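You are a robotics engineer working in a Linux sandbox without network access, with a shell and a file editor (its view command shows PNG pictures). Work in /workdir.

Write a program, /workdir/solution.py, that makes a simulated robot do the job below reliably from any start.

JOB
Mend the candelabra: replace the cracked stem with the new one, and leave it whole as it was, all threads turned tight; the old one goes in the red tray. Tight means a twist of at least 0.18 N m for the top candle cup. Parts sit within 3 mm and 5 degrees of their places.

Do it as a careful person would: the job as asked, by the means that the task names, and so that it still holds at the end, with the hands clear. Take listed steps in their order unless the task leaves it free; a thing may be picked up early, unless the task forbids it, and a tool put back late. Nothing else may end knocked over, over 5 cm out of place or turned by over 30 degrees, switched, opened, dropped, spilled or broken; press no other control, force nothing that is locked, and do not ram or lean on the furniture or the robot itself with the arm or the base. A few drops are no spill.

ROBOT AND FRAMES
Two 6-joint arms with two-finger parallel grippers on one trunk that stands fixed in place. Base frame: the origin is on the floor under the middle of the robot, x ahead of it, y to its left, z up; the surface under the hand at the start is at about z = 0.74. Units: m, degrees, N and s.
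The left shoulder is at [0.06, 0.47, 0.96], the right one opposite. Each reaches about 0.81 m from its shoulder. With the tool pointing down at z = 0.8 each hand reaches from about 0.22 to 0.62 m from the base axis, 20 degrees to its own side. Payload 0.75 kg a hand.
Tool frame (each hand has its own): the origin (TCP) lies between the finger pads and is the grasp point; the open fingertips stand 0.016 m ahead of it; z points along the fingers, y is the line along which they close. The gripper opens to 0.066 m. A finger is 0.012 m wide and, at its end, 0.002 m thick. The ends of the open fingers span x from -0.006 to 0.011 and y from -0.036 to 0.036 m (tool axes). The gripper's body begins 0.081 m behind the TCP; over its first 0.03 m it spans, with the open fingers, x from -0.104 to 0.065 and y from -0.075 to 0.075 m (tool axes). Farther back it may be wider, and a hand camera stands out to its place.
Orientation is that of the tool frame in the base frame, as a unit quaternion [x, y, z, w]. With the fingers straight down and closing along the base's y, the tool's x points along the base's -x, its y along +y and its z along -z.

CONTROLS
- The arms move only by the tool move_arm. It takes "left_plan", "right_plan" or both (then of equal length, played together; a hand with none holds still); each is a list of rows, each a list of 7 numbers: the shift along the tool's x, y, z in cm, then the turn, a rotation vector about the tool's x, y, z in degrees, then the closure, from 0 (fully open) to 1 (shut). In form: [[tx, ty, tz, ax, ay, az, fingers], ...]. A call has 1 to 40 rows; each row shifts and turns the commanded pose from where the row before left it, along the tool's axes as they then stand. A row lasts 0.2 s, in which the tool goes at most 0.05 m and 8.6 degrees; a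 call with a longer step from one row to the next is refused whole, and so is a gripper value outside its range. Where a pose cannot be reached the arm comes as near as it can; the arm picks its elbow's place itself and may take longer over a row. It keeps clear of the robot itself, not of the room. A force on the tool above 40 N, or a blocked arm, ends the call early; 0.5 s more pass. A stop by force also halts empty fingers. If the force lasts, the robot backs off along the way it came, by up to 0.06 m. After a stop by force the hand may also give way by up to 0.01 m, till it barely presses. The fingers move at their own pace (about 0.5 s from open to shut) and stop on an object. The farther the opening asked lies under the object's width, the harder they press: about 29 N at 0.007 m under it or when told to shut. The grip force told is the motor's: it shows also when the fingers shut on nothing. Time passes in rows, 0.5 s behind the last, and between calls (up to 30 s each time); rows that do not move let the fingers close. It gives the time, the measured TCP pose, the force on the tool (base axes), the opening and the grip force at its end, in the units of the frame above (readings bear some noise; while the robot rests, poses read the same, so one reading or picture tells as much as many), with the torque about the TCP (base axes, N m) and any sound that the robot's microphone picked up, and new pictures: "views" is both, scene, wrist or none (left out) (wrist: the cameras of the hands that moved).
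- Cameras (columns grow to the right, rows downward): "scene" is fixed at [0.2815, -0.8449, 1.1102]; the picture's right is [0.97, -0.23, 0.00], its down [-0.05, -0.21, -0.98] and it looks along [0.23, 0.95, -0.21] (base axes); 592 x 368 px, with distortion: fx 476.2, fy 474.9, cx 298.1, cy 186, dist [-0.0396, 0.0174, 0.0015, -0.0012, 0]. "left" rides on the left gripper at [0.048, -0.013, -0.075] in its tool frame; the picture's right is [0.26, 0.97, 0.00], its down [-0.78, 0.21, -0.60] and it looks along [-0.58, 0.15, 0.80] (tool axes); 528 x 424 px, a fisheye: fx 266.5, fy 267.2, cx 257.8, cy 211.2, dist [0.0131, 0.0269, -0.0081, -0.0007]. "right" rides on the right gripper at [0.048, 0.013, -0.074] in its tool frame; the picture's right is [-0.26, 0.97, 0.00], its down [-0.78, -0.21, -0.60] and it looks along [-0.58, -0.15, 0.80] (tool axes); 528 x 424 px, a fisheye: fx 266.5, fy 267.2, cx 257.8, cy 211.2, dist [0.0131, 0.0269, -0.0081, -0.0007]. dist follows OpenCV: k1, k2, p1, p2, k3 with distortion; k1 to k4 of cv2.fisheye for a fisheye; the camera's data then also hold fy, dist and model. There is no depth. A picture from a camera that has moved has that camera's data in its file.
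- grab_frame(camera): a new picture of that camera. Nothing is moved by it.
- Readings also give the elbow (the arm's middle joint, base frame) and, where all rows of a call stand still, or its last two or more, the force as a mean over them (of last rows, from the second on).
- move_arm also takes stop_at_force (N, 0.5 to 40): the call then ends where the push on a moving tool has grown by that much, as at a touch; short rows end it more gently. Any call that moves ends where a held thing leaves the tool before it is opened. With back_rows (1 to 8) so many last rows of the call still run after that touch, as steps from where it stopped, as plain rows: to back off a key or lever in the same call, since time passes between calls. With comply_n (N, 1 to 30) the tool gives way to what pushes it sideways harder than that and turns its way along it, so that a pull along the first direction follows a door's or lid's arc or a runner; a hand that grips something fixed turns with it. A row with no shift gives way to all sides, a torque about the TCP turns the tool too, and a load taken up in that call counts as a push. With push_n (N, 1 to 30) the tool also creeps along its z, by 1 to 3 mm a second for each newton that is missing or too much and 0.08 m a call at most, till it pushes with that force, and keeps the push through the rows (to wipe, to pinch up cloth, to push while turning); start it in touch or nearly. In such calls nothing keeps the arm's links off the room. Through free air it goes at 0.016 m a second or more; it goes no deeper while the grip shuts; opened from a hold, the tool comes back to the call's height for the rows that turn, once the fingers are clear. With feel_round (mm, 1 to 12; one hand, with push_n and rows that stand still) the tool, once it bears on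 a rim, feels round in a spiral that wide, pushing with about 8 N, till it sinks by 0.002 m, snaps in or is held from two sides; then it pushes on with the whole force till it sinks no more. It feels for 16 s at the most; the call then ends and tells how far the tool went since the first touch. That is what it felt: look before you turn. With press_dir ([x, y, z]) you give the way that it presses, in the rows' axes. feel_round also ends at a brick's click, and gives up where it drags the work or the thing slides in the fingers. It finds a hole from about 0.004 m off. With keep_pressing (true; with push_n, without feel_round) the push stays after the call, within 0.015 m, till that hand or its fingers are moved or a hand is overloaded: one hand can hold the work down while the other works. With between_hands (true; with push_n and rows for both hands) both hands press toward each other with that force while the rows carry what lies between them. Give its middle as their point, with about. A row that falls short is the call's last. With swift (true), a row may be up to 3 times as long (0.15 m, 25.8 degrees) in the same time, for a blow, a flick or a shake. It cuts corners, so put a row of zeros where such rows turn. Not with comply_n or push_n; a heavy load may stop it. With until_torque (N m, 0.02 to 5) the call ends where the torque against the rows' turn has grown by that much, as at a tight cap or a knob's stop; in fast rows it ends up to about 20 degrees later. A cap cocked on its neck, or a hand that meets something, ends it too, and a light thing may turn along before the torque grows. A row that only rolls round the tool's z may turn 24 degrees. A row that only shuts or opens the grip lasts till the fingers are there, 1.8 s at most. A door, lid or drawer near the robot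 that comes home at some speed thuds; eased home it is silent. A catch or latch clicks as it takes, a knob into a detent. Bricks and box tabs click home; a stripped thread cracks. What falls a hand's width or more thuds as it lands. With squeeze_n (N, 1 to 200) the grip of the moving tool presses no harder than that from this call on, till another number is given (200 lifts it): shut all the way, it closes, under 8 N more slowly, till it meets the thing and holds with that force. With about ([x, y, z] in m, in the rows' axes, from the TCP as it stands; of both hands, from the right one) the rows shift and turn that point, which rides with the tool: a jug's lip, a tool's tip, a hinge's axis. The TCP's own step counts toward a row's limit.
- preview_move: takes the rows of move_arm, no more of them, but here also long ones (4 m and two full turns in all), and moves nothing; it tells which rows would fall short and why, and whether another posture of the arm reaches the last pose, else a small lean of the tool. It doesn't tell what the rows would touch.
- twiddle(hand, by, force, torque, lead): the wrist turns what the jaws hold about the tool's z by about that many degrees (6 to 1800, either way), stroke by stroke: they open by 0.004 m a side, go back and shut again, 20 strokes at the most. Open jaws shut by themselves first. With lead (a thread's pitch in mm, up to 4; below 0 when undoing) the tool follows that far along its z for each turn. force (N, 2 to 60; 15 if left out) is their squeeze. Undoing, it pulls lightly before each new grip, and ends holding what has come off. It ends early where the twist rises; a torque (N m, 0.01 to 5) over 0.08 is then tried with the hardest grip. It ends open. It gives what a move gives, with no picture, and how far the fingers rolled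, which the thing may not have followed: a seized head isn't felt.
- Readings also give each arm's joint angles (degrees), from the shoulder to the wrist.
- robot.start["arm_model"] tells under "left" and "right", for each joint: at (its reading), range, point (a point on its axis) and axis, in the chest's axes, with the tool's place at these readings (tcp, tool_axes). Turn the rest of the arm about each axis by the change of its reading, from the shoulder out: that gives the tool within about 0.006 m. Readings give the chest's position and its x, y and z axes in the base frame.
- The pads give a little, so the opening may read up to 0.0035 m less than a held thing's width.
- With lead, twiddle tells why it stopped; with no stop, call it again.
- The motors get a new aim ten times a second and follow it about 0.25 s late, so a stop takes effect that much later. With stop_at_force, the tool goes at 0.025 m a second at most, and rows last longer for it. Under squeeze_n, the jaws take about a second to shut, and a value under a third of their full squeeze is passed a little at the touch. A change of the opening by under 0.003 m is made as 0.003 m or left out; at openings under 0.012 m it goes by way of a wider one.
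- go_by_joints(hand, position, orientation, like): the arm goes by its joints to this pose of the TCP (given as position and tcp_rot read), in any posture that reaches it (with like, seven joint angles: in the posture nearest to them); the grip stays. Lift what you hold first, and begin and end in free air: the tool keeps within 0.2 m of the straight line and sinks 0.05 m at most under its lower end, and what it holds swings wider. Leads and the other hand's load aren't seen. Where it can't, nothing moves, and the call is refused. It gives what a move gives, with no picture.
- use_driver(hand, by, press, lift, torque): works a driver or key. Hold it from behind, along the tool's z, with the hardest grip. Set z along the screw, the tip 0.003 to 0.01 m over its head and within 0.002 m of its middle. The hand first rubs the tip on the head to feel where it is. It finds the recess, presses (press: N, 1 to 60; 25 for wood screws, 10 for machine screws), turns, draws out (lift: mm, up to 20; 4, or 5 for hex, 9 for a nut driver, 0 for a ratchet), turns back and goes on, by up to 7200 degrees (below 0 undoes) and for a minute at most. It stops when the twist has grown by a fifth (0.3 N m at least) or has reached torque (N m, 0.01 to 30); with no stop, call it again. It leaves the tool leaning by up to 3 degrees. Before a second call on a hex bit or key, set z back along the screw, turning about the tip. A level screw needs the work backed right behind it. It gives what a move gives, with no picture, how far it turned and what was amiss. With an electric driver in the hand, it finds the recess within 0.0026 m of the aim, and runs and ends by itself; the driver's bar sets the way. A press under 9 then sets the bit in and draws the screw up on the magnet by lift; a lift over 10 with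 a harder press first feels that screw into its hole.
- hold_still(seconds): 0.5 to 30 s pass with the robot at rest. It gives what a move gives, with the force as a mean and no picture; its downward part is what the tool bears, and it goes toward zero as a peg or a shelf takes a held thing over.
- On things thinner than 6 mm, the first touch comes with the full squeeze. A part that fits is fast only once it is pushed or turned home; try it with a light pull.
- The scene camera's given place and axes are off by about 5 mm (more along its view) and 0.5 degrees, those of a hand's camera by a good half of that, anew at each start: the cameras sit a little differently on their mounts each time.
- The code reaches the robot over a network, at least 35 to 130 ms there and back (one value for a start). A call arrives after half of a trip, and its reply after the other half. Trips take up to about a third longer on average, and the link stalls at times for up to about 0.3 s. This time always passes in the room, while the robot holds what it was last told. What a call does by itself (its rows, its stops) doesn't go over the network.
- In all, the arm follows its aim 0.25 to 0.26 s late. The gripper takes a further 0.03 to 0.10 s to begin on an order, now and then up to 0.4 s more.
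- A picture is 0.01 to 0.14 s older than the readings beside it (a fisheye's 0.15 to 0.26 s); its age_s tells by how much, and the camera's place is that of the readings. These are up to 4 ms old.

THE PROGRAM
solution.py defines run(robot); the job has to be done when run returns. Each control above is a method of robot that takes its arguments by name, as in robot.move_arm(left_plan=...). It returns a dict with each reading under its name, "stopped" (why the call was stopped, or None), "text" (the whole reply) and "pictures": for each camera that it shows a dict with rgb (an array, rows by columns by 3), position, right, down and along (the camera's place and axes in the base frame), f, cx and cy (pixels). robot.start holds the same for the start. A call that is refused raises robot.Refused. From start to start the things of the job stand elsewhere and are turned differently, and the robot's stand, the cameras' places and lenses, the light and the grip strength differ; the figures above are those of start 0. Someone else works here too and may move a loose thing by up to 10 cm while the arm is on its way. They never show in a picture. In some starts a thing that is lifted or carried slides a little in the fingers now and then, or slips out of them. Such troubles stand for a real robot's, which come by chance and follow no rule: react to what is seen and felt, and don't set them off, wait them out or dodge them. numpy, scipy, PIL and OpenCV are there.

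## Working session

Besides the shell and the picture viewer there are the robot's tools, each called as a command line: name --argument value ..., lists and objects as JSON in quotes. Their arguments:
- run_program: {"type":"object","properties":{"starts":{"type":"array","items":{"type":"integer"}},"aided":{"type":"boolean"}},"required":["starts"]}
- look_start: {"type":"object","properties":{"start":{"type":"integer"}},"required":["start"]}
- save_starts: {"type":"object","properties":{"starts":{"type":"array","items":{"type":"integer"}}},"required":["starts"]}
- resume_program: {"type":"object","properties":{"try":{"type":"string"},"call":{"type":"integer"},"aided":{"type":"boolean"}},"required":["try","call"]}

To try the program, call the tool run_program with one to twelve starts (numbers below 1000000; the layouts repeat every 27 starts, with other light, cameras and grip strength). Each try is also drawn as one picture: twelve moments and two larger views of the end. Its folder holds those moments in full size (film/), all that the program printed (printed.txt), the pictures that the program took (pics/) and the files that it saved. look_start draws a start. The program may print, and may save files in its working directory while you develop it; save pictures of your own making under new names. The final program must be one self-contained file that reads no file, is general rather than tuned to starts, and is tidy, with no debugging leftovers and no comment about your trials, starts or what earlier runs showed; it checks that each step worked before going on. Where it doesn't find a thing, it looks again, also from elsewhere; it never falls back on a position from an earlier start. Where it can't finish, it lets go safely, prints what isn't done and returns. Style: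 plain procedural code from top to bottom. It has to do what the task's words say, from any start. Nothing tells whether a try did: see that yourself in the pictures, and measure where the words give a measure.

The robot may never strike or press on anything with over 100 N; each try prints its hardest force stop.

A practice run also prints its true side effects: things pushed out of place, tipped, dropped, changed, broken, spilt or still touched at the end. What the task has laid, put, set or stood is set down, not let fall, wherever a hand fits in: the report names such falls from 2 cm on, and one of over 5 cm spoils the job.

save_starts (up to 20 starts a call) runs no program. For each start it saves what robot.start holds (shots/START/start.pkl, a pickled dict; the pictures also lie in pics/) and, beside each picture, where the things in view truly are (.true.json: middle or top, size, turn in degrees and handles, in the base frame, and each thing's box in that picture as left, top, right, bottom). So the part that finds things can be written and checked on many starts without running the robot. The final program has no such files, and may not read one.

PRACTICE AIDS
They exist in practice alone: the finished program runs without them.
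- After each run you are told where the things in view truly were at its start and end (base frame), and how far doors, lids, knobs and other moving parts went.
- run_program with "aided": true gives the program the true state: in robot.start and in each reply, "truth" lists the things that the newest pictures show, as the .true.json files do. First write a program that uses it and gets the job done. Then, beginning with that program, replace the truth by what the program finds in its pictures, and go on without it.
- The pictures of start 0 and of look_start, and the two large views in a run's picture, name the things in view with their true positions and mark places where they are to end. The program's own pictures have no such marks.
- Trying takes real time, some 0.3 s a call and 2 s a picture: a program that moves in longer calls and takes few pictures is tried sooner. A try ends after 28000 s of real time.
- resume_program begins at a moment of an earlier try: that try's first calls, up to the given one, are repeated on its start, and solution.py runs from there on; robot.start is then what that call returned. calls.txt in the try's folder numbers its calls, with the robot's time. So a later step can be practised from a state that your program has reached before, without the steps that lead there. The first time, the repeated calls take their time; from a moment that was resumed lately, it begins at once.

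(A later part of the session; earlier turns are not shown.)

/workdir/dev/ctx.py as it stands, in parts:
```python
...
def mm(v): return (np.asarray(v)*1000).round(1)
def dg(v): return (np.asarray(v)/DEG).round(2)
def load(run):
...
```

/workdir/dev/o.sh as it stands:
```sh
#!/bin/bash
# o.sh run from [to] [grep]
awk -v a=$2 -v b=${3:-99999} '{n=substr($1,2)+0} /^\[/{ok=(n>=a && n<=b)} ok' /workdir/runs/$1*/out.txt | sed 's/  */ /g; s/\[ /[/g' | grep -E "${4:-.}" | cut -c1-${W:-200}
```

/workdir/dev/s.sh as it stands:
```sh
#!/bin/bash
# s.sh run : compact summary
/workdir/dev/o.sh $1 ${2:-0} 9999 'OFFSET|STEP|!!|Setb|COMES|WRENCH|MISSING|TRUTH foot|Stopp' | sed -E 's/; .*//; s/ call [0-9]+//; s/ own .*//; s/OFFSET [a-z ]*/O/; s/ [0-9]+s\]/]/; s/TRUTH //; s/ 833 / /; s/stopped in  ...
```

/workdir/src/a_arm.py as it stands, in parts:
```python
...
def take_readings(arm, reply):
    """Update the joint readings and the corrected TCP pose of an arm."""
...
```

run_program --starts '[85,101,107,105,38,42,46,48,49,52]' --aided true

```text
start 85: the program ran to its end; ended at 1053 s after 553 calls; force stops 0; side effects: none; picture: runs/033_start85/film.png
truly, at the start (base frame, m): candelabra foot middle [0.44, 0.163, 0.833], turned -6.0 degrees; new stem middle [0.555, 0.346, 0.773], turned -91.0 degrees; brass collar middle [0.44, 0.163, 0.84], turned -6.0 degrees; brass arm piece middle [0.44, 0.163, 0.87], turned -6.0 degrees; white china ball middle [0.44, 0.163, 0.887], turned -6.0 degrees; brass drip pan middle [0.44, 0.163, 0.909], turned -6.0 degrees; top candle cup middle [0.44, 0.163, 0.933], turned -6.0 degrees; cracked stem middle [0.44, 0.163, 0.8], turned -6.0 degrees; scrap tray top [0.496, -0.069, 0.744], turned -90.0 degrees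; red tray middle [0.496, -0.069, 0.754], turned -90.0 degrees; cedar block middle [0.345, -0.335, 0.779], turned -73.0 degrees; folded grey shorts middle [0.386, -0.332, 0.763], turned -89.0 degrees; brush middle [0.42, -0.335, 0.784], turned -88.0 degrees; folded black shorts middle [0.373, -0.342, 0.747], turned -91.0 degrees
truly, at the end (base frame, m): candelabra foot middle [0.436, 0.16, 0.833], turned -11.0 degrees; new stem middle [0.436, 0.159, 0.8], turned -166.0 degrees; brass collar middle [0.437, 0.16, 0.84], turned -10.0 degrees; brass arm piece middle [0.436, 0.159, 0.87], turned -11.0 degrees; white china ball middle [0.436, 0.159, 0.887], turned -6.0 degrees; brass drip pan middle [0.436, 0.16, 0.909], turned -10.0 degrees; top candle cup middle [0.436, 0.16, 0.933], turned -124.0 degrees; cracked stem middle [0.499, -0.067, 0.776], turned -37.0 degrees; scrap tray top [0.496, -0.069, 0.744], turned -90.0 degrees; brush middle [0.42, -0.335, 0.784], turned -88.0 degrees; cedar block middle [0.345, -0.335, 0.779], turned -73.0 degrees; folded grey shorts middle [0.386, -0.332, 0.763], turned -89.0 degrees; folded black shorts middle [0.373, -0.342, 0.747], turned -91.0 degrees; green t-shirt middle [0.62, -0.301, 0.776], its own corners (two of the hem, then the upper outer ends) [[0.541, -0.305, 0.745], [0.613, -0.297, 0.745], [0.669, -0.399, 0.745], [0.565, -0.224, 0.745]], the middle of its top edge [0.704, -0.324, 0.749], 21% lying open; white tray middle [0.617, -0.31, 0.765], turned -90.0 degrees; red tray middle [0.496, -0.069, 0.754], turned -90.0 degrees
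Setback: the new stem is not where it was.
The candle cup is tight: the wrist read 0.36 N m.
The candelabra is mended.
 real 1695 s cpu 150

start 101: the program ran to its end; ended at 934 s after 490 calls; force stops 0; side effects: none; picture: runs/033_start101/film.png
truly, at the start (base frame, m): candelabra foot middle [0.36, 0.086, 0.833], turned 51.0 degrees; new stem middle [0.49, 0.271, 0.773], turned -56.0 degrees; brass collar middle [0.36, 0.086, 0.84], turned 51.0 degrees; brass arm piece middle [0.36, 0.086, 0.87], turned 51.0 degrees; white china ball middle [0.36, 0.086, 0.887], turned 51.0 degrees; brass drip pan middle [0.36, 0.086, 0.909], turned 51.0 degrees; top candle cup middle [0.36, 0.086, 0.933], turned 51.0 degrees; cracked stem middle [0.36, 0.086, 0.8], turned 51.0 degrees; scrap tray top [0.429, -0.16, 0.744], turned -122.0 degrees; red tray middle [0.429, -0.16, 0.754], turned -122.0 degrees; cedar ring middle [0.335, 0.505, 0.79], turned -81.0 degrees; folded orange t-shirt middle [0.336, 0.51, 0.771], turned -89.0 degrees
truly, at the end (base frame, m): candelabra foot middle [0.361, 0.086, 0.833], turned 51.0 degrees; new stem middle [0.361, 0.085, 0.8], turned -126.0 degrees; brass collar middle [0.361, 0.085, 0.84], turned 52.0 degrees; brass arm piece middle [0.361, 0.085, 0.87], turned 51.0 degrees; white china ball middle [0.361, 0.085, 0.887], turned 51.0 degrees; brass drip pan middle [0.361, 0.085, 0.909], turned 51.0 degrees; top candle cup middle [0.361, 0.086, 0.933], turned -95.0 degrees; cracked stem middle [0.435, -0.157, 0.776], turned 25.0 degrees; scrap tray top [0.43, -0.16, 0.744], turned -122.0 degrees; brush middle [0.37, -0.435, 0.784], turned -88.0 degrees; red tray middle [0.43, -0.16, 0.754],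 turned -122.0 degrees; folded grey shorts middle [0.336, -0.432, 0.763], turned -89.0 degrees; green t-shirt middle [0.57, -0.401, 0.776], its own corners (two of the hem, then the upper outer ends) [[0.491, -0.405, 0.745], [0.563, -0.397, 0.745], [0.619, -0.499, 0.745], [0.515, -0.324, 0.745]], the middle of its top edge [0.654, -0.424, 0.749], 21% lying open; folded black shorts middle [0.323, -0.442, 0.747], turned -91.0 degrees; white tray middle [0.567, -0.41, 0.765], turned -90.0 degrees; cedar ring middle [0.335, 0.505, 0.79], turned -81.0 degrees
The candle cup is tight: the wrist read 0.38 N m.
The candelabra is mended.
 real 1499 s cpu 100

start 107: the program ran to its end; ended at 935 s after 511 calls; force stops 0; side effects: none; picture: runs/033_start107/film.png
truly, at the start (base frame, m): candelabra foot middle [0.432, 0.046, 0.833], turned 48.0 degrees; new stem middle [0.503, 0.314, 0.773], turned -52.0 degrees; brass collar middle [0.432, 0.046, 0.84], turned 48.0 degrees; brass arm piece middle [0.432, 0.046, 0.87], turned 48.0 degrees; white china ball middle [0.432, 0.046, 0.887], turned 48.0 degrees; brass drip pan middle [0.432, 0.046, 0.909], turned 48.0 degrees; top candle cup middle [0.432, 0.046, 0.933], turned 48.0 degrees; cracked stem middle [0.432, 0.046, 0.8], turned 48.0 degrees; scrap tray top [0.448, -0.124, 0.744], turned -100.0 degrees; red tray middle [0.448, -0.124, 0.754], turned -100.0 degrees; cedar block middle [0.295, -0.385, 0.779], turned -73.0 degrees; brush middle [0.37, -0.385, 0.784], turned -88.0 degrees; folded grey shorts middle [0.336, -0.382, 0.763], turned -89.0 degrees; folded black shorts middle [0.323, -0.392, 0.747], turned -91.0 degrees
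truly, at the end (base frame, m): candelabra foot middle [0.426, 0.047, 0.833], turned 38.0 degrees; new stem middle [0.426, 0.046, 0.8], turned -111.0 degrees; brass collar middle [0.426, 0.047, 0.84], turned 39.0 degrees; brass arm piece middle [0.425, 0.047, 0.87], turned 38.0 degrees; white china ball middle [0.426, 0.047, 0.887], turned 39.0 degrees; brass drip pan middle [0.426, 0.047, 0.909], turned 39.0 degrees; top candle cup middle [0.426, 0.047, 0.933], turned -103.0 degrees; cracked stem middle [0.452, -0.123, 0.776], turned 20.0 degrees; scrap tray top [0.449, -0.123, 0.744], turned -100.0 degrees; brush middle [0.37, -0.385, 0.784], turned -88.0 degrees; folded grey shorts middle [0.336, -0.382, 0.763], turned -89.0 degrees; cedar block middle [0.295, -0.385, 0.779], turned -73.0 degrees; green t-shirt middle [0.57, -0.351, 0.776], its own corners (two of the hem, then the upper outer ends) [[0.491, -0.355, 0.745], [0.563, -0.347, 0.745], [0.619, -0.449, 0.745], [0.515, -0.274, 0.745]], the middle of its top edge [0.654, -0.374, 0.749], 21% lying open; folded black shorts middle [0.323, -0.392, 0.747], turned -91.0 degrees; red tray middle [0.449, -0.123, 0.754], turned -100.0 degrees; white tray middle [0.567, -0.36, 0.765], turned -90.0 degrees
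The candle cup is tight: the wrist read 0.39 N m.
The candelabra is mended.
 real 1522 s cpu 96

start 105: the program ran to its end; ended at 914 s after 495 calls; force stops 0; side effects: none; picture: runs/033_start105/film.png
truly, at the start (base frame, m): candelabra foot middle [0.377, 0.123, 0.833], turned 57.0 degrees; new stem middle [0.435, 0.301, 0.773], turned -74.0 degrees; brass collar middle [0.377, 0.123, 0.84], turned 57.0 degrees; brass arm piece middle [0.377, 0.123, 0.87], turned 57.0 degrees; white china ball middle [0.377, 0.123, 0.887], turned 57.0 degrees; brass drip pan middle [0.377, 0.123, 0.909], turned 57.0 degrees; top candle cup middle [0.377, 0.123, 0.933], turned 57.0 degrees; cracked stem middle [0.377, 0.123, 0.8], turned 57.0 degrees; scrap tray top [0.426, -0.098, 0.744], turned -82.0 degrees; red tray middle [0.426, -0.098, 0.754], turned -82.0 degrees; cedar block middle [0.295, -0.385, 0.779], turned -73.0 degrees; folded grey shorts middle [0.336, -0.382, 0.763], turned -89.0 degrees; brush middle [0.37, -0.385, 0.784], turned -88.0 degrees
truly, at the end (base frame, m): candelabra foot middle [0.378, 0.123, 0.833], turned 55.0 degrees; new stem middle [0.378, 0.123, 0.8], turned -104.0 degrees; brass collar middle [0.379, 0.123, 0.84], turned 57.0 degrees; brass arm piece middle [0.377, 0.122, 0.87], turned 55.0 degrees; white china ball middle [0.377, 0.123, 0.887], turned 55.0 degrees; brass drip pan middle [0.378, 0.123, 0.909], turned 55.0 degrees; top candle cup middle [0.378, 0.123, 0.933], turned -121.0 degrees; cracked stem middle [0.429, -0.098, 0.776], turned 30.0 degrees; scrap tray top [0.426, -0.098, 0.744], turned -82.0 degrees; brush middle [0.37, -0.385, 0.784], turned -88.0 degrees; cedar block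 middle [0.295, -0.385, 0.779], turned -73.0 degrees; folded grey shorts middle [0.336, -0.382, 0.763], turned -89.0 degrees; green t-shirt middle [0.57, -0.351, 0.776], its own corners (two of the hem, then the upper outer ends) [[0.491, -0.355, 0.745], [0.563, -0.347, 0.745], [0.619, -0.449, 0.745], [0.515, -0.274, 0.745]], the middle of its top edge [0.654, -0.374, 0.749], 21% lying open; folded black shorts middle [0.323, -0.392, 0.747], turned -91.0 degrees; white tray middle [0.567, -0.36, 0.765], turned -90.0 degrees; red tray middle [0.426, -0.098, 0.754], turned -82.0 degrees
The candle cup is tight: the wrist read 0.39 N m.
The candelabra is mended.
 real 1564 s cpu 102

start 38: the program ran to its end; ended at 975 s after 505 calls; force stops 0; side effects: none; picture: runs/033_start38/film.png
truly, at the start (base frame, m): candelabra foot middle [0.398, 0.098, 0.833], turned -41.0 degrees; new stem middle [0.466, 0.265, 0.773], turned -113.0 degrees; brass collar middle [0.398, 0.098, 0.84], turned -41.0 degrees; brass arm piece middle [0.398, 0.098, 0.87], turned -41.0 degrees; white china ball middle [0.398, 0.098, 0.887], turned -41.0 degrees; brass drip pan middle [0.398, 0.098, 0.909], turned -41.0 degrees; top candle cup middle [0.398, 0.098, 0.933], turned -41.0 degrees; cracked stem middle [0.398, 0.098, 0.8], turned -41.0 degrees; scrap tray top [0.496, -0.159, 0.744], turned -94.0 degrees; cedar ring middle [0.335, 0.505, 0.79], turned -81.0 degrees; red tray middle [0.496, -0.159, 0.754], turned -94.0 degrees; folded orange t-shirt middle [0.336, 0.51, 0.771], turned -89.0 degrees; folded red t-shirt middle [0.335, 0.502, 0.75], turned -91.0 degrees; blue shorts middle [0.571, 0.48, 0.775], its own corners (two of the hem, then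 the upper outer ends) [[0.522, 0.496, 0.745], [0.564, 0.38, 0.745], [0.605, 0.428, 0.745], [0.602, 0.473, 0.745]], the middle of its top edge [0.665, 0.509, 0.749], 26% lying open
truly, at the end (base frame, m): candelabra foot middle [0.4, 0.097, 0.833], turned -41.0 degrees; new stem middle [0.4, 0.096, 0.8], turned -145.0 degrees; brass collar middle [0.4, 0.096, 0.84], turned -37.0 degrees; brass arm piece middle [0.4, 0.096, 0.87], turned -40.0 degrees; white china ball middle [0.399, 0.097, 0.887], turned -40.0 degrees; brass drip pan middle [0.399, 0.096, 0.909], turned -40.0 degrees; top candle cup middle [0.4, 0.097, 0.933], turned 72.0 degrees; cracked stem middle [0.498, -0.155, 0.776], turned -69.0 degrees; scrap tray top [0.496, -0.159, 0.744], turned -94.0 degrees; brush middle [0.37, -0.435, 0.784], turned -88.0 degrees; folded grey shorts middle [0.336, -0.432, 0.763], turned -89.0 degrees; red tray middle [0.496, -0.159, 0.754], turned -94.0 degrees; green t-shirt middle [0.57, -0.401, 0.776], its own corners (two of the hem, then the upper outer ends) [[0.491, -0.405, 0.745], [0.563, -0.397, 0.745], [0.619, -0.499, 0.745], [0.515, -0.324, 0.745]], the middle of its top edge [0.654, -0.424, 0.749], 21% lying open; folded black shorts middle [0.323, -0.442, 0.747], turned -91.0 degrees; white tray middle [0.567, -0.41, 0.765], turned -90.0 degrees; cedar ring middle [0.337, 0.509, 0.79], turned -81.0 degrees
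The candle cup is tight: the wrist read 0.36 N m.
The candelabra is mended.
 real 1538 s cpu 108

start 42: the program ran to its end; ended at 1112 s after 583 calls; force stops 0; side effects: none; picture: runs/033_start42/film.png
truly, at the start (base frame, m): candelabra foot middle [0.446, 0.056, 0.833], turned -50.0 degrees; new stem middle [0.473, 0.295, 0.773], turned -109.0 degrees; brass collar middle [0.446, 0.056, 0.84], turned -50.0 degrees; brass arm piece middle [0.446, 0.056, 0.87], turned -50.0 degrees; white china ball middle [0.446, 0.056, 0.887], turned -50.0 degrees; brass drip pan middle [0.446, 0.056, 0.909], turned -50.0 degrees; top candle cup middle [0.446, 0.056, 0.933], turned -50.0 degrees; cracked stem middle [0.446, 0.056, 0.8], turned -50.0 degrees; scrap tray top [0.517, -0.123, 0.744], turned -81.0 degrees; red tray middle [0.517, -0.123, 0.754], turned -81.0 degrees; cedar block middle [0.295, -0.385, 0.779], turned -73.0 degrees; brush middle [0.37, -0.385, 0.784], turned -88.0 degrees; folded grey shorts middle [0.336, -0.382, 0.763], turned -89.0 degrees
truly, at the end (base frame, m): candelabra foot middle [0.431, 0.054, 0.833], turned -74.0 degrees; new stem middle [0.431, 0.054, 0.8], turned -170.0 degrees; brass collar middle [0.431, 0.054, 0.84], turned -84.0 degrees; brass arm piece middle [0.431, 0.054, 0.87], turned -73.0 degrees; white china ball middle [0.432, 0.054, 0.887], turned -74.0 degrees; brass drip pan middle [0.432, 0.054, 0.909], turned -74.0 degrees; top candle cup middle [0.431, 0.054, 0.933], turned 159.0 degrees; cracked stem middle [0.522, -0.122, 0.776], turned -82.0 degrees; scrap tray top [0.517, -0.123, 0.744], turned -81.0 degrees; cedar ring middle [0.335, 0.555, 0.79], turned -81.0 degrees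; brush middle [0.37, -0.385, 0.784], turned -88.0 degrees; folded orange t-shirt middle [0.336, 0.56, 0.771], turned -89.0 degrees; folded red t-shirt middle [0.335, 0.552, 0.75], turned -91.0 degrees; folded grey shorts middle [0.336, -0.382, 0.763], turned -89.0 degrees; blue shorts middle [0.571, 0.53, 0.775], its own corners (two of the hem, then the upper outer ends) [[0.522, 0.546, 0.745], [0.564, 0.43, 0.745], [0.605, 0.478, 0.745], [0.602, 0.523, 0.745]], the middle of its top edge [0.665, 0.559, 0.749], 26% lying open; tub middle [0.567, 0.53, 0.777], turned -90.0 degrees
Setback: the candelabra is not where it was.
The candle cup is tight: the wrist read 0.34 N m.
Stopped: the arm piece is not seen on its seat. Not done: check all parts up to the candle cup.
 real 1663 s cpu 119

start 46: the program ran to its end; ended at 941 s after 488 calls; force stops 0; side effects: none; picture: runs/033_start46/film.png
truly, at the start (base frame, m): candelabra foot middle [0.482, 0.105, 0.833], turned 12.0 degrees; new stem middle [0.512, 0.32, 0.773], turned -77.0 degrees; brass collar middle [0.482, 0.105, 0.84], turned 12.0 degrees; brass arm piece middle [0.482, 0.105, 0.87], turned 12.0 degrees; white china ball middle [0.482, 0.105, 0.887], turned 12.0 degrees; brass drip pan middle [0.482, 0.105, 0.909], turned 12.0 degrees; top candle cup middle [0.482, 0.105, 0.933], turned 12.0 degrees; cracked stem middle [0.482, 0.105, 0.8], turned 12.0 degrees; scrap tray top [0.456, -0.059, 0.744], turned -89.0 degrees; red tray middle [0.456, -0.059, 0.754], turned -89.0 degrees; cedar block middle [0.295, -0.335, 0.779], turned -73.0 degrees; brush middle [0.37, -0.335, 0.784], turned -88.0 degrees; folded grey shorts middle [0.336, -0.332, 0.763], turned -89.0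 degrees; folded black shorts middle [0.323, -0.342, 0.747], turned -91.0 degrees
truly, at the end (base frame, m): candelabra foot middle [0.479, 0.105, 0.833], turned 9.0 degrees; new stem middle [0.48, 0.105, 0.8], turned -108.0 degrees; brass collar middle [0.48, 0.105, 0.84], turned 9.0 degrees; brass arm piece middle [0.479, 0.105, 0.87], turned 9.0 degrees; white china ball middle [0.479, 0.105, 0.887], turned 8.0 degrees; brass drip pan middle [0.479, 0.105, 0.909], turned 9.0 degrees; top candle cup middle [0.479, 0.105, 0.933], turned 145.0 degrees; cracked stem middle [0.46, -0.056, 0.776], turned -20.0 degrees; scrap tray top [0.456, -0.059, 0.744], turned -89.0 degrees; brush middle [0.37, -0.335, 0.784], turned -88.0 degrees; cedar block middle [0.295, -0.335, 0.779], turned -73.0 degrees; folded grey shorts middle [0.336, -0.332, 0.763], turned -89.0 degrees; green t-shirt middle [0.57, -0.301, 0.776], its own corners (two of the hem, then the upper outer ends) [[0.491, -0.305, 0.745], [0.563, -0.297, 0.745], [0.619, -0.399, 0.745], [0.515, -0.224, 0.745]], the middle of its top edge [0.654, -0.324, 0.749], 21% lying open; folded black shorts middle [0.323, -0.342, 0.747], turned -91.0 degrees; white tray middle [0.567, -0.31, 0.765], turned -90.0 degrees; red tray middle [0.456, -0.059, 0.754], turned -89.0 degrees
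The candle cup is tight: the wrist read 0.35 N m.
The candelabra is mended.
 real 1522 s cpu 97

start 48: the program ran to its end; ended at 1110 s after 596 calls; force stops 0; side effects: none; picture: runs/033_start48/film.png
truly, at the start (base frame, m): candelabra foot middle [0.419, 0.159, 0.833], turned -25.0 degrees; new stem middle [0.435, 0.292, 0.773], turned -78.0 degrees; brass collar middle [0.419, 0.159, 0.84], turned -25.0 degrees; brass arm piece middle [0.419, 0.159, 0.87], turned -25.0 degrees; white china ball middle [0.419, 0.159, 0.887], turned -25.0 degrees; brass drip pan middle [0.419, 0.159, 0.909], turned -25.0 degrees; top candle cup middle [0.419, 0.159, 0.933], turned -25.0 degrees; cracked stem middle [0.419, 0.159, 0.8], turned -25.0 degrees; scrap tray top [0.44, -0.128, 0.744], turned -79.0 degrees; red tray middle [0.44, -0.128, 0.754], turned -79.0 degrees; cedar ring middle [0.335, 0.555, 0.79], turned -81.0 degrees; cedar block middle [0.295, -0.385, 0.779], turned -73.0 degrees; folded orange t-shirt middle [0.336, 0.56, 0.771], turned -89.0 degrees; brush middle [0.37, -0.385, 0.784], turned -88.0 degrees; folded grey shorts middle [0.336, -0.382, 0.763], turned -89.0 degrees; folded red t-shirt middle [0.335, 0.552, 0.75], turned -91.0 degrees
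truly, at the end (base frame, m): candelabra foot middle [0.417, 0.159, 0.833], turned -29.0 degrees; new stem middle [0.417, 0.158, 0.8], turned -89.0 degrees; brass collar middle [0.417, 0.158, 0.84], turned -30.0 degrees; brass arm piece middle [0.416, 0.159, 0.87], turned -29.0 degrees; white china ball middle [0.417, 0.159, 0.887], turned -29.0 degrees; brass drip pan middle [0.417, 0.159, 0.909], turned -29.0 degrees; top candle cup middle [0.417, 0.159, 0.933], turned -143.0 degrees; cracked stem middle [0.444, -0.126, 0.776], turned -55.0 degrees; scrap tray top [0.441, -0.127, 0.744], turned -79.0 degrees; brush middle [0.37, -0.385, 0.784], turned -88.0 degrees; folded grey shorts middle [0.336, -0.382, 0.763], turned -89.0 degrees; green t-shirt middle [0.57, -0.351, 0.776], its own corners (two of the hem, then the upper outer ends) [[0.491, -0.355, 0.745], [0.563, -0.347, 0.745], [0.619, -0.449, 0.745], [0.515, -0.274, 0.745]], the middle of its top edge [0.654, -0.374, 0.749], 21% lying open; folded black shorts middle [0.323, -0.392, 0.747], turned -91.0 degrees; red tray middle [0.441, -0.127, 0.754], turned -79.0 degrees; white tray middle [0.567, -0.36, 0.765], turned -90.0 degrees; cedar ring middle [0.335, 0.555, 0.79], turned -81.0 degrees
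Setback: the candle cup is not between the fingers.
The candle cup is tight: the wrist read 0.35 N m.
The candelabra is mended.
 real 1658 s cpu 166

start 49: the program ran to its end; ended at 904 s after 491 calls; force stops 0; side effects: none; picture: runs/033_start49/film.png
truly, at the start (base frame, m): candelabra foot middle [0.476, 0.089, 0.833], turned 10.0 degrees; new stem middle [0.458, 0.297, 0.773], turned -106.0 degrees; brass collar middle [0.476, 0.089, 0.84], turned 10.0 degrees; brass arm piece middle [0.476, 0.089, 0.87], turned 10.0 degrees; white china ball middle [0.476, 0.089, 0.887], turned 10.0 degrees; brass drip pan middle [0.476, 0.089, 0.909], turned 10.0 degrees; top candle cup middle [0.476, 0.089, 0.933], turned 10.0 degrees; cracked stem middle [0.476, 0.089, 0.8], turned 10.0 degrees; scrap tray top [0.464, -0.114, 0.744], turned -62.0 degrees; red tray middle [0.464, -0.114, 0.754], turned -62.0 degrees; cedar block middle [0.295, -0.385, 0.779], turned -73.0 degrees; brush middle [0.37, -0.385, 0.784], turned -88.0 degrees; folded grey shorts middle [0.336, -0.382, 0.763], turned -89.0 degrees; folded black shorts middle [0.323, -0.392, 0.747], turned -91.0 degrees
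truly, at the end (base frame, m): candelabra foot middle [0.475, 0.089, 0.833], turned 8.0 degrees; new stem middle [0.475, 0.088, 0.8], turned -136.0 degrees; brass collar middle [0.475, 0.088, 0.84], turned 7.0 degrees; brass arm piece middle [0.476, 0.088, 0.87], turned 8.0 degrees; white china ball middle [0.475, 0.088, 0.887], turned 8.0 degrees; brass drip pan middle [0.475, 0.088, 0.909], turned 9.0 degrees; top candle cup middle [0.475, 0.089, 0.933], turned -144.0 degrees; cracked stem middle [0.465, -0.111, 0.776], turned -21.0 degrees; scrap tray top [0.464, -0.114, 0.744], turned -62.0 degrees; brush middle [0.37, -0.385, 0.784], turned -88.0 degrees; folded grey shorts middle [0.336, -0.382, 0.763], turned -89.0 degrees; cedar block middle [0.295, -0.385, 0.779], turned -73.0 degrees; green t-shirt middle [0.57, -0.351, 0.776], its own corners (two of the hem, then the upper outer ends) [[0.491, -0.355, 0.745], [0.563, -0.347, 0.745], [0.619, -0.449, 0.745], [0.515, -0.274, 0.745]], the middle of its top edge [0.654, -0.374, 0.749], 21% lying open; folded black shorts middle [0.323, -0.392, 0.747], turned -91.0 degrees; white tray middle [0.567, -0.36, 0.765], turned -90.0 degrees; red tray middle [0.464, -0.114, 0.754], turned -62.0 degrees
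The candle cup is tight: the wrist read 0.35 N m.
The candelabra is mended.
 real 1428 s cpu 104

start 52: the program ran to its end; ended at 922 s after 499 calls; force stops 0; side effects: none; picture: runs/033_start52/film.png
truly, at the start (base frame, m): candelabra foot middle [0.442, 0.111, 0.833], turned -73.0 degrees; new stem middle [0.538, 0.349, 0.773], turned -51.0 degrees; brass collar middle [0.442, 0.111, 0.84], turned -73.0 degrees; brass arm piece middle [0.442, 0.111, 0.87], turned -73.0 degrees; white china ball middle [0.442, 0.111, 0.887], turned -73.0 degrees; brass drip pan middle [0.442, 0.111, 0.909], turned -73.0 degrees; top candle cup middle [0.442, 0.111, 0.933], turned -73.0 degrees; cracked stem middle [0.442, 0.111, 0.8], turned -73.0 degrees; scrap tray top [0.477, -0.065, 0.744], turned -95.0 degrees; red tray middle [0.477, -0.065, 0.754], turned -95.0 degrees; cedar block middle [0.345, -0.335, 0.779], turned -73.0 degrees; folded grey shorts middle [0.386, -0.332, 0.763], turned -89.0 degrees; brush middle [0.42, -0.335, 0.784], turned -88.0 degrees; folded black shorts middle [0.373, -0.342, 0.747], turned -91.0 degrees
truly, at the end (base frame, m): candelabra foot middle [0.442, 0.111, 0.833], turned -73.0 degrees; new stem middle [0.441, 0.111, 0.8], turned -92.0 degrees; brass collar middle [0.442, 0.111, 0.84], turned -81.0 degrees; brass arm piece middle [0.442, 0.111, 0.87], turned -73.0 degrees; white china ball middle [0.443, 0.111, 0.887], turned -67.0 degrees; brass drip pan middle [0.442, 0.111, 0.909], turned -73.0 degrees; top candle cup middle [0.442, 0.111, 0.933], turned -174.0 degrees; cracked stem middle [0.482, -0.061, 0.776], turned -102.0 degrees; scrap tray top [0.477, -0.065, 0.744], turned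 -95.0 degrees; brush middle [0.42, -0.335, 0.784], turned -88.0 degrees; cedar block middle [0.345, -0.335, 0.779], turned -73.0 degrees; folded grey shorts middle [0.386, -0.332, 0.763], turned -89.0 degrees; folded black shorts middle [0.373, -0.342, 0.747], turned -91.0 degrees; green t-shirt middle [0.62, -0.301, 0.776], its own corners (two of the hem, then the upper outer ends) [[0.541, -0.305, 0.745], [0.613, -0.297, 0.745], [0.669, -0.399, 0.745], [0.565, -0.224, 0.745]], the middle of its top edge [0.704, -0.324, 0.749], 21% lying open; white tray middle [0.617, -0.31, 0.765], turned -90.0 degrees; red tray middle [0.477, -0.065, 0.754], turned -95.0 degrees
The candle cup is tight: the wrist read 0.37 N m.
The candelabra is mended.
 real 1533 s cpu 113
```

```bash
cd /workdir; sort -k2 -n /tmp/mon.txt | head -2; dev/s.sh 033_start42 | cut -c1-1100; dev/s.sh 033_start107 | grep -E "STEP (1|2|14) " | cut -c1-900
```

```text
[0] STEP 0 prepare ['new stem'] 
[25] STEP 1 loosen ['candle cup'] [54] WRENCH [0.07 0.13 0.12 0.08 0.08 0.09 0.1 0.09 0.05 0.04 0.05 0.07 0.06 0.05 0.05] [56] foot 446 57 y-50 t0 [61] foot 446 57 y-49 t0 
[86] STEP 2 put_aside ['candle cup'] [100] COMES True 
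[108] STEP 3 put_aside ['drip pan'] 
[125] STEP 4 put_aside ['ball'] 
[142] STEP 5 put_aside ['arm piece'] 
[168] STEP 6 put_aside ['collar'] 
[183] STEP 7 discard ['cracked stem'] [204] !! None ["left hand out of reach, approached as far as the arm can: row 2 (row 2: the arm can't take that pose from this posture 
[224] STEP 8 mount ['new stem'] Setback: the new stem is not where it was. Setback: the candelabra is not where it was. [345] O[-4.3 3. -6.4] across 5.3 [350] O[-0.7 -1.5 6.1] across -0.4 
[357] STEP 9 mount ['collar'] [372] O[6.4 2.3 -10.9] across -3.5 [376] O[4. 6.3 6.6] across 0.9 
[383] STEP 10 mount ['arm piece'] [395] O[4.3 6.2 -7.2] across 0.6 [402] O[3.1 3. 6.7] across -0.5 
[409] STEP 11 mount ['ball'] [422] O[0.1 -0.3 -5.7] across -0.3 [427] O[0.2 0.9 6.8] across 0.4 
[434] STEP 12 mount ['drip pan'] [448] O[-2.7 -3.3 -10. ] across -0.1 [455] O[-0.4 -2.3 9.2] across -1.1 
[462] STEP 13 mount ['candle cup'] [476] O[1.1 -2.4 -10.8] across -2.3 [480] O[-0.4 -1.5 1.6] across -0.6 [485] COMES False 
[487] STEP 14 tighten ['candle cup'] [505] foot 445 57 y-50 t0 [513] foot 444 56 y-52 t0 [521] foot 443 55 y-53 t0 [529] foot 442 55 y-53 t0 [537] foot 441 54 y-55 t0 [545] foot 439 56 y-65 t0 [550] !!  the torque grew by the amount asked [553] foot 432 54 y-74 t0 [571] WRENCH [0.08 0.16 0.18 0.2 0.19 0.18 0.21 0.24 0.29 0.34] 
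[571] STEP 15 inspect ['candle cup'] [574] foot 431 54 y-74 t0 Stopped: the arm piece is not seen on its seat. Not done: check all parts up to the candle cup. 
[25] STEP 1 loosen ['candle cup'] [54] WRENCH [0.06 0.11 0.09 0.08 0.08 0.08 0.06 0.06 0.08 0.05 0.04 0.03 0.03 0.05 0.06] [82] foot 432 46 y49 t0 
[91] STEP 2 put_aside ['candle cup'] [110] COMES True 
[431] STEP 14 tighten ['candle cup'] [433] foot 432 47 y49 t0 [444] foot 432 47 y48 t0 [458] foot 430 47 y45 t0 [464] foot 429 47 y45 t0 [469] foot 427 46 y42 t0 [479] !!  the torque grew by the amount asked [482] foot 426 47 y38 t0 [503] WRENCH [0.06 0.11 0.12 0.13 0.15 0.17 0.2 0.22 0.24 0.25 0.28 0.32 0.39] sort: cannot read: /tmp/mon.txt: No such file or directory
```

```bash
cd /workdir && W=150 dev/o.sh 033_start42 519 556 'roll|gap l|TRUTH|!!|mv|brass3' | sed -E 's/; (new|collar|piece|ball|pan) [^;]*//g'
```

```text
[519 1006s] gap l 44.5 -> 44.3 [444.9 53.3 943.7]
[520 1009s] roll -156.45 lag -0.21 [445.4 54.8 944.6] F [2.1 -2.4 0.2] Tr 0.01 gap 44.3
[521 1009s] TRUTH foot 443 55 833 y-53 t0
[521 1009s] fit#417 l brass3 [448.9 49.9 921.6] tilt [0.3 -0.9] yaw 72 sc 0.70 sup 0.74 n 180
[521 1009s] fit#418 l brass3 [448.4 52.4 919.9] tilt [-1. -1.1] yaw 73 sc 0.51 sup 0.43 n 179
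[522 1011s] mv l 1 [445.6 55.5 938.4] err [-2.2 3.5 -9. ] q [8. 86. -157.] F [-2.5 3.4 -1.9] gap 44.3
[523 1012s] mv l 1 [446. 54.3 945.7] err [-1.4 2.6 -1.8] q [8. 86. -157.] F [-1.2 1.4 -0.2] gap 44.3
[524 1014s] mv l 1 [445.8 54.3 944.2] err [-1.7 2.7 -3.2] q [8. 86. -157.] F [-0.8 0.7 -0.3] gap 44.3
[525 1016s] gap l 0 -> 28.6 [446.3 54.7 943.1]
[526 1020s] roll 157.49 lag 0.85 [444.5 52.1 943.7] F [3. -3.6 0.5] Tr 0.03 gap 28.8
[527 1022s] gap l 44.5 -> 44.8 [445.1 53.3 943.9]
[528 1025s] roll -156.62 lag -0.04 [445.7 53.5 943. ] F [3.5 -3.7 1.6] Tr 0.01 gap 44.8
[529 1025s] TRUTH foot 442 55 833 y-53 t0
[529 1025s] fit#420 l brass3 [448.4 49.1 919.7] tilt [0.2 -0.8] yaw 120 sc 0.69 sup 0.72 n 180
[529 1025s] fit#421 l brass3 [448.2 51.1 919.7] tilt [-0.7 -1.1] yaw 118 sc 0.46 sup 0.42 n 180
[530 1027s] mv l 1 [445.2 52.9 938.9] err [-1.8 2.2 -6.7] q [8. 85. -157.] F [-3. 2.7 -1.1] gap 44.8
[531 1028s] mv l 1 [445.4 52.4 939.9] err [-1.6 1.6 -5.7] q [8. 85. -157.] F [3.5 -5.1 1.3] gap 44.8
[532 1029s] mv l 1 [445.4 52.7 941.4] err [-1.5 2. -4.2] q [8. 85. -157.] F [3.4 -3.9 0.2] gap 44.8
[533 1031s] gap l 0 -> 28.6 [445.6 54.3 941.5]
[534 1035s] roll 157.76 lag 0.58 [445.3 52.4 943.3] F [-2. 0.9 -0.1] Tr 0.02 gap 28.4
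[535 1036s] gap l 44.5 -> 44.3 [445. 52.6 943.4]
[536 1040s] roll -156.37 lag -0.29 [444.9 53.5 942.3] F [1.6 -1.8 1. ] Tr 0.03 gap 44.3
[537 1040s] TRUTH foot 441 54 833 y-55 t0
[537 1040s] fit#423 l brass3 [447.3 48.4 919.7] tilt [0.1 -0.6] yaw 165 sc 0.68 sup 0.72 n 181
[537 1040s] fit#424 l brass3 [447. 49.9 924.2] tilt [-0.4 -0.4] yaw 162 sc 0.27 sup 0.24 n 181
[538 1042s] mv l 1 [444.8 53.3 939.5] err [-1.2 3.2 -6. ] q [8. 85. -157.] F [4.3 -4. 1.3] gap 44.3
[539 1043s] mv l 1 [444.1 52.5 940. ] err [-1.8 2.4 -5.6] q [8. 85. -157.] F [2.1 -2.1 0.2] gap 44.3
[540 1044s] mv l 1 [444.4 52.5 941.3] err [-1.7 2.2 -4.2] q [8. 85. -157.] F [2.7 -4.8 1. ] gap 44.3
[541 1046s] gap l 0 -> 28.6 [444.7 53.5 939.7]
[542 1051s] roll 157.67 lag 0.67 [441.6 52.6 937.4] F [-0.2 0.1 0.1] Tr 0.05 gap 28.1
[543 1052s] gap l 44.5 -> 44.8 [442.1 53.1 937.5]
[544 1055s] roll -156.2 lag -0.46 [443.5 52.4 938.8] F [0.8 -1.2 -1. ] Tr -0.02 gap 44.8
[545 1055s] TRUTH foot 439 56 833 y-65 t0
[545 1055s] fit#427 l brass3 [444.6 50.6 918.2] tilt [0.6 -1.2] yaw -151 sc 0.77 sup 0.84 n 161
[546 1057s] mv l 1 [441.8 54.3 937.3] err [-1.1 2.2 -6.8] q [8. 85. -157.] F [2. -1.3 -0.8] gap 44.8
[547 1058s] mv l 1 [442.3 53.7 940.7] err [-0.6 1.6 -3.3] q [8. 85. -157.] F [2.9 -4.2 1. ] gap 44.8
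[548 1060s] mv l 1 [442.6 53.3 942. ] err [-0.4 1.1 -2. ] q [8. 85. -157.] F [2.5 -1.7 1. ] gap 44.8
[549 1062s] gap l 0 -> 28.4 [442.8 54.2 939.9]
[550 1067s] !! stopped in row 14 (left hand): the torque grew by the amount asked; the commanded pose is now the measured one ['stopped in row 14 (lef
[550 1067s] roll 139.39 lag 0.0 [439.2 49.8 940.7] F [4.2 -4.7 -0.1] Tr -0.09 gap 29.2
[551 1068s] gap l 44.5 -> 44.1 [438.4 50.6 940.7]
[552 1070s] roll -27.75 lag 0.62 [438.6 50.1 940.9] F [0. 0.6 0.1] Tr -0.01 gap 44.1
[553 1070s] TRUTH foot 432 54 833 y-74 t0
[553 1070s] fit#430 l brass3 [435.1 49.6 916.4] tilt [-1. 0.1] yaw -88 sc 0.72 sup 0.77 n 163
[554 1072s] mv l 1 [435.8 48.9 951.1] err [-0.1 -0.8 8.6] q [8. 85. -28.] F [1.2 -1.7 0.1] gap 44.1
[555 1073s] mv l 1 [435.9 49.5 946.8] err [-0.3 -0.5 4.3] q [8. 85. -28.] F [1. -1.9 0.7] gap 44.1
[556 1075s] mv l 1 [436.2 50.1 943.5] err [-0.2 -0. 1.1] q [8. 86. -28.] F [0.1 0.8 -1.5] gap 44.1
```

```bash
cd /workdir && cat dev/replay.py; cat > /tmp/q.py <<'EOF'
exec(open('/workdir/dev/ctx.py').read())
run=sys.argv[1]
d=glob.glob('/workdir/runs/%s*'%run)[0]; L=pickle.load(open(d+'/log.pkl','rb')); S=pickle.load(open(d+'/snaps.pkl','rb'))
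for k in S:
    j=pickle.loads(S[k][1]); print(k,dg(j.left.trim[0,:5]),dg(j.left.trim[1,:5]))
arm=j.left; print('offset',dg(arm.offset))
for i in range(int(sys.argv[2]),int(sys.argv[3])):
    if 'left_plan' in L[i][1]:
        take_readings(arm,L[i][2]); print(i,'q',dg(arm.q[:5]),'aim-q',dg(L[i][2]['aim'][:5]-arm.q[:5]),mm(arm.pos))
EOF
python3 /tmp/q.py 033_start42 519 542
```

```text
# replay(run, upto, hook): replays a run with its own solution.py; returns its globals and the job
import sys, glob, pickle, io, contextlib
def replay(run, upto=10**6, patch=None):
    d=glob.glob('/workdir/runs/%s*'%run)[0]; G={'__name__':'sol'}
    exec(compile(open(d+'/solution.py').read(),'sol','exec'),G)
    jobs=[]; nj=G['new_job']
    def new_job(r): jobs.append(nj(r)); return jobs[-1]
    G['new_job']=new_job
    if patch: patch(G)
    with contextlib.redirect_stdout(io.StringIO()): G['run'](None,(d.split('/')[-1],upto))
    job=jobs[0]; job.left.robot=job.right.robot=None
    return G,job
if __name__=='__main__':
    G,job=replay(sys.argv[1],int(sys.argv[2])); pickle.dump(job,open('/workdir/dev/job_%s_%s.pkl'%tuple(sys.argv[1:3]),'wb'))
0 [0. 0. 0. 0. 0.] [0. 0. 0. 0. 0.]
1 [-0.17 -0.09  0.2  -0.08 -0.13] [0.12 0.1  0.12 0.1  0.02]
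2 [-0.17 -0.45  0.03 -0.06 -0.07] [-0.   -0.26 -0.32  0.06  0.15]
3 [-0.14 -0.33 -0.14 -0.1  -0.1 ] [-0.05 -0.14  0.04  0.1  -0.04]
4 [-0.03 -0.19  0.08 -0.04  0.18] [ 0.17 -0.23  0.31  0.36 -0.08]
5 [-0.06  0.02 -0.09  0.2   0.32] [ 0.07 -0.07  0.38  0.59 -0.39]
6 [ 0.06 -0.71 -0.24  0.12  0.23] [ 0.06 -0.21  0.36 -0.11 -0.48]
7 [ 0.11  0.15 -0.21 -0.21  0.2 ] [ 0.13  0.15 -0.13 -0.23 -0.72]
8 [-0.36  0.04 -0.12  0.21 -0.13] [-0.06  0.21 -0.02  0.03 -0.02]
9 [-0.15  0.33 -0.42  0.34  0.03] [-0.06  0.26 -0.62  0.2   0.22]
10 [-0.14  0.32 -0.97 -0.08  0.04] [-0.13  0.39 -0.77 -0.08  0.19]
11 [-0.21 -0.25 -1.06  0.2   0.26] [-0.2   0.4  -0.93  0.06 -0.02]
12 [-0.11  0.12 -1.18  0.06  0.56] [-0.26  0.44 -0.77  0.29  0.21]
13 [-0.19  0.45 -1.34 -0.15  0.51] [-0.12  0.52 -0.93  0.34  0.53]
14 [-0.33  0.47 -1.09  0.36  0.83] [-0.34  0.75 -1.38  0.13  0.62]
15 [-0.    0.23  0.42  0.   -0.11] [ 0.01  0.39  0.07  0.   -0.31]
offset [ 2.82 -0.44 -0.07 -7.77 -1.12 -0.87]
519 q [-50.09  42.98  47.24   7.79  85.55] aim-q [-0.16  0.48 -3.11  0.2   1.46] [444.9  53.3 943.7]
520 q [-49.95  42.98  47.05   7.75  85.94] aim-q [-0.3   0.48 -2.92  0.24  1.07] [445.4  54.8 944.6]
522 q [-49.94  43.64  46.98   7.91  86.06] aim-q [-0.33 -0.07 -2.79  0.08  0.97] [445.6  55.5 938.4]
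523 q [-49.99  42.93  46.95   7.88  85.84] aim-q [-0.34  0.55 -2.91  0.11  1.24] [446.   54.3 945.7]
524 q [-50.    43.04  47.03   7.91  85.78] aim-q [-0.33  0.46 -2.79  0.08  1.08] [445.8  54.3 944.2]
525 q [-49.94  43.09  47.14   7.9   85.65] aim-q [-0.39  0.4  -2.9   0.09  1.21] [446.3  54.7 943.1]
526 q [-50.2   43.09  47.04   7.77  85.56] aim-q [-0.13  0.4  -2.8   0.22  1.3 ] [444.5  52.1 943.7]
527 q [-50.08  43.08  47.01   7.77  85.72] aim-q [-0.25  0.41 -2.77  0.22  1.14] [445.1  53.3 943.9]
528 q [-50.08  43.09  47.17   7.93  85.48] aim-q [-0.25  0.41 -2.93  0.06  1.38] [445.7  53.5 943. ]
530 q [-50.15  43.49  47.2    7.91  85.41] aim-q [-0.29  0.1  -2.7   0.08  1.07] [445.2  52.9 938.9]
531 q [-50.18  43.21  47.55   7.94  84.93] aim-q [-0.24  0.26 -3.01  0.05  1.47] [445.4  52.4 939.9]
532 q [-50.15  42.8   48.03   7.9   84.55] aim-q [-0.28  0.42 -3.05  0.09  1.55] [445.4  52.7 941.4]
533 q [-50.01  42.78  48.03   7.89  84.83] aim-q [-0.42  0.44 -3.05  0.1   1.26] [445.6  54.3 941.5]
534 q [-50.13  42.82  47.63   7.79  84.91] aim-q [-0.3   0.4  -2.65  0.2   1.18] [445.3  52.4 943.3]
535 q [-50.14  42.81  47.63   7.79  85.02] aim-q [-0.29  0.41 -2.65  0.2   1.07] [445.   52.6 943.4]
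536 q [-50.12  42.8   47.84   7.89  85.02] aim-q [-0.31  0.42 -2.86  0.1   1.08] [444.9  53.5 942.3]
538 q [-50.16  43.08  47.84   7.91  84.95] aim-q [-0.38  0.14 -2.76  0.08  1.2 ] [444.8  53.3 939.5]
539 q [-50.23  43.04  47.83   7.83  84.94] aim-q [-0.34  0.1  -2.72  0.16  1.15] [444.1  52.5 940. ]
540 q [-50.2   42.81  48.02   7.81  84.7 ] aim-q [-0.35  0.28 -2.89  0.18  1.32] [444.4  52.5 941.3]
541 q [-50.18  42.79  48.35   8.01  84.54] aim-q [-0.37  0.29 -3.22 -0.02  1.48] [444.7  53.5 939.7]
```

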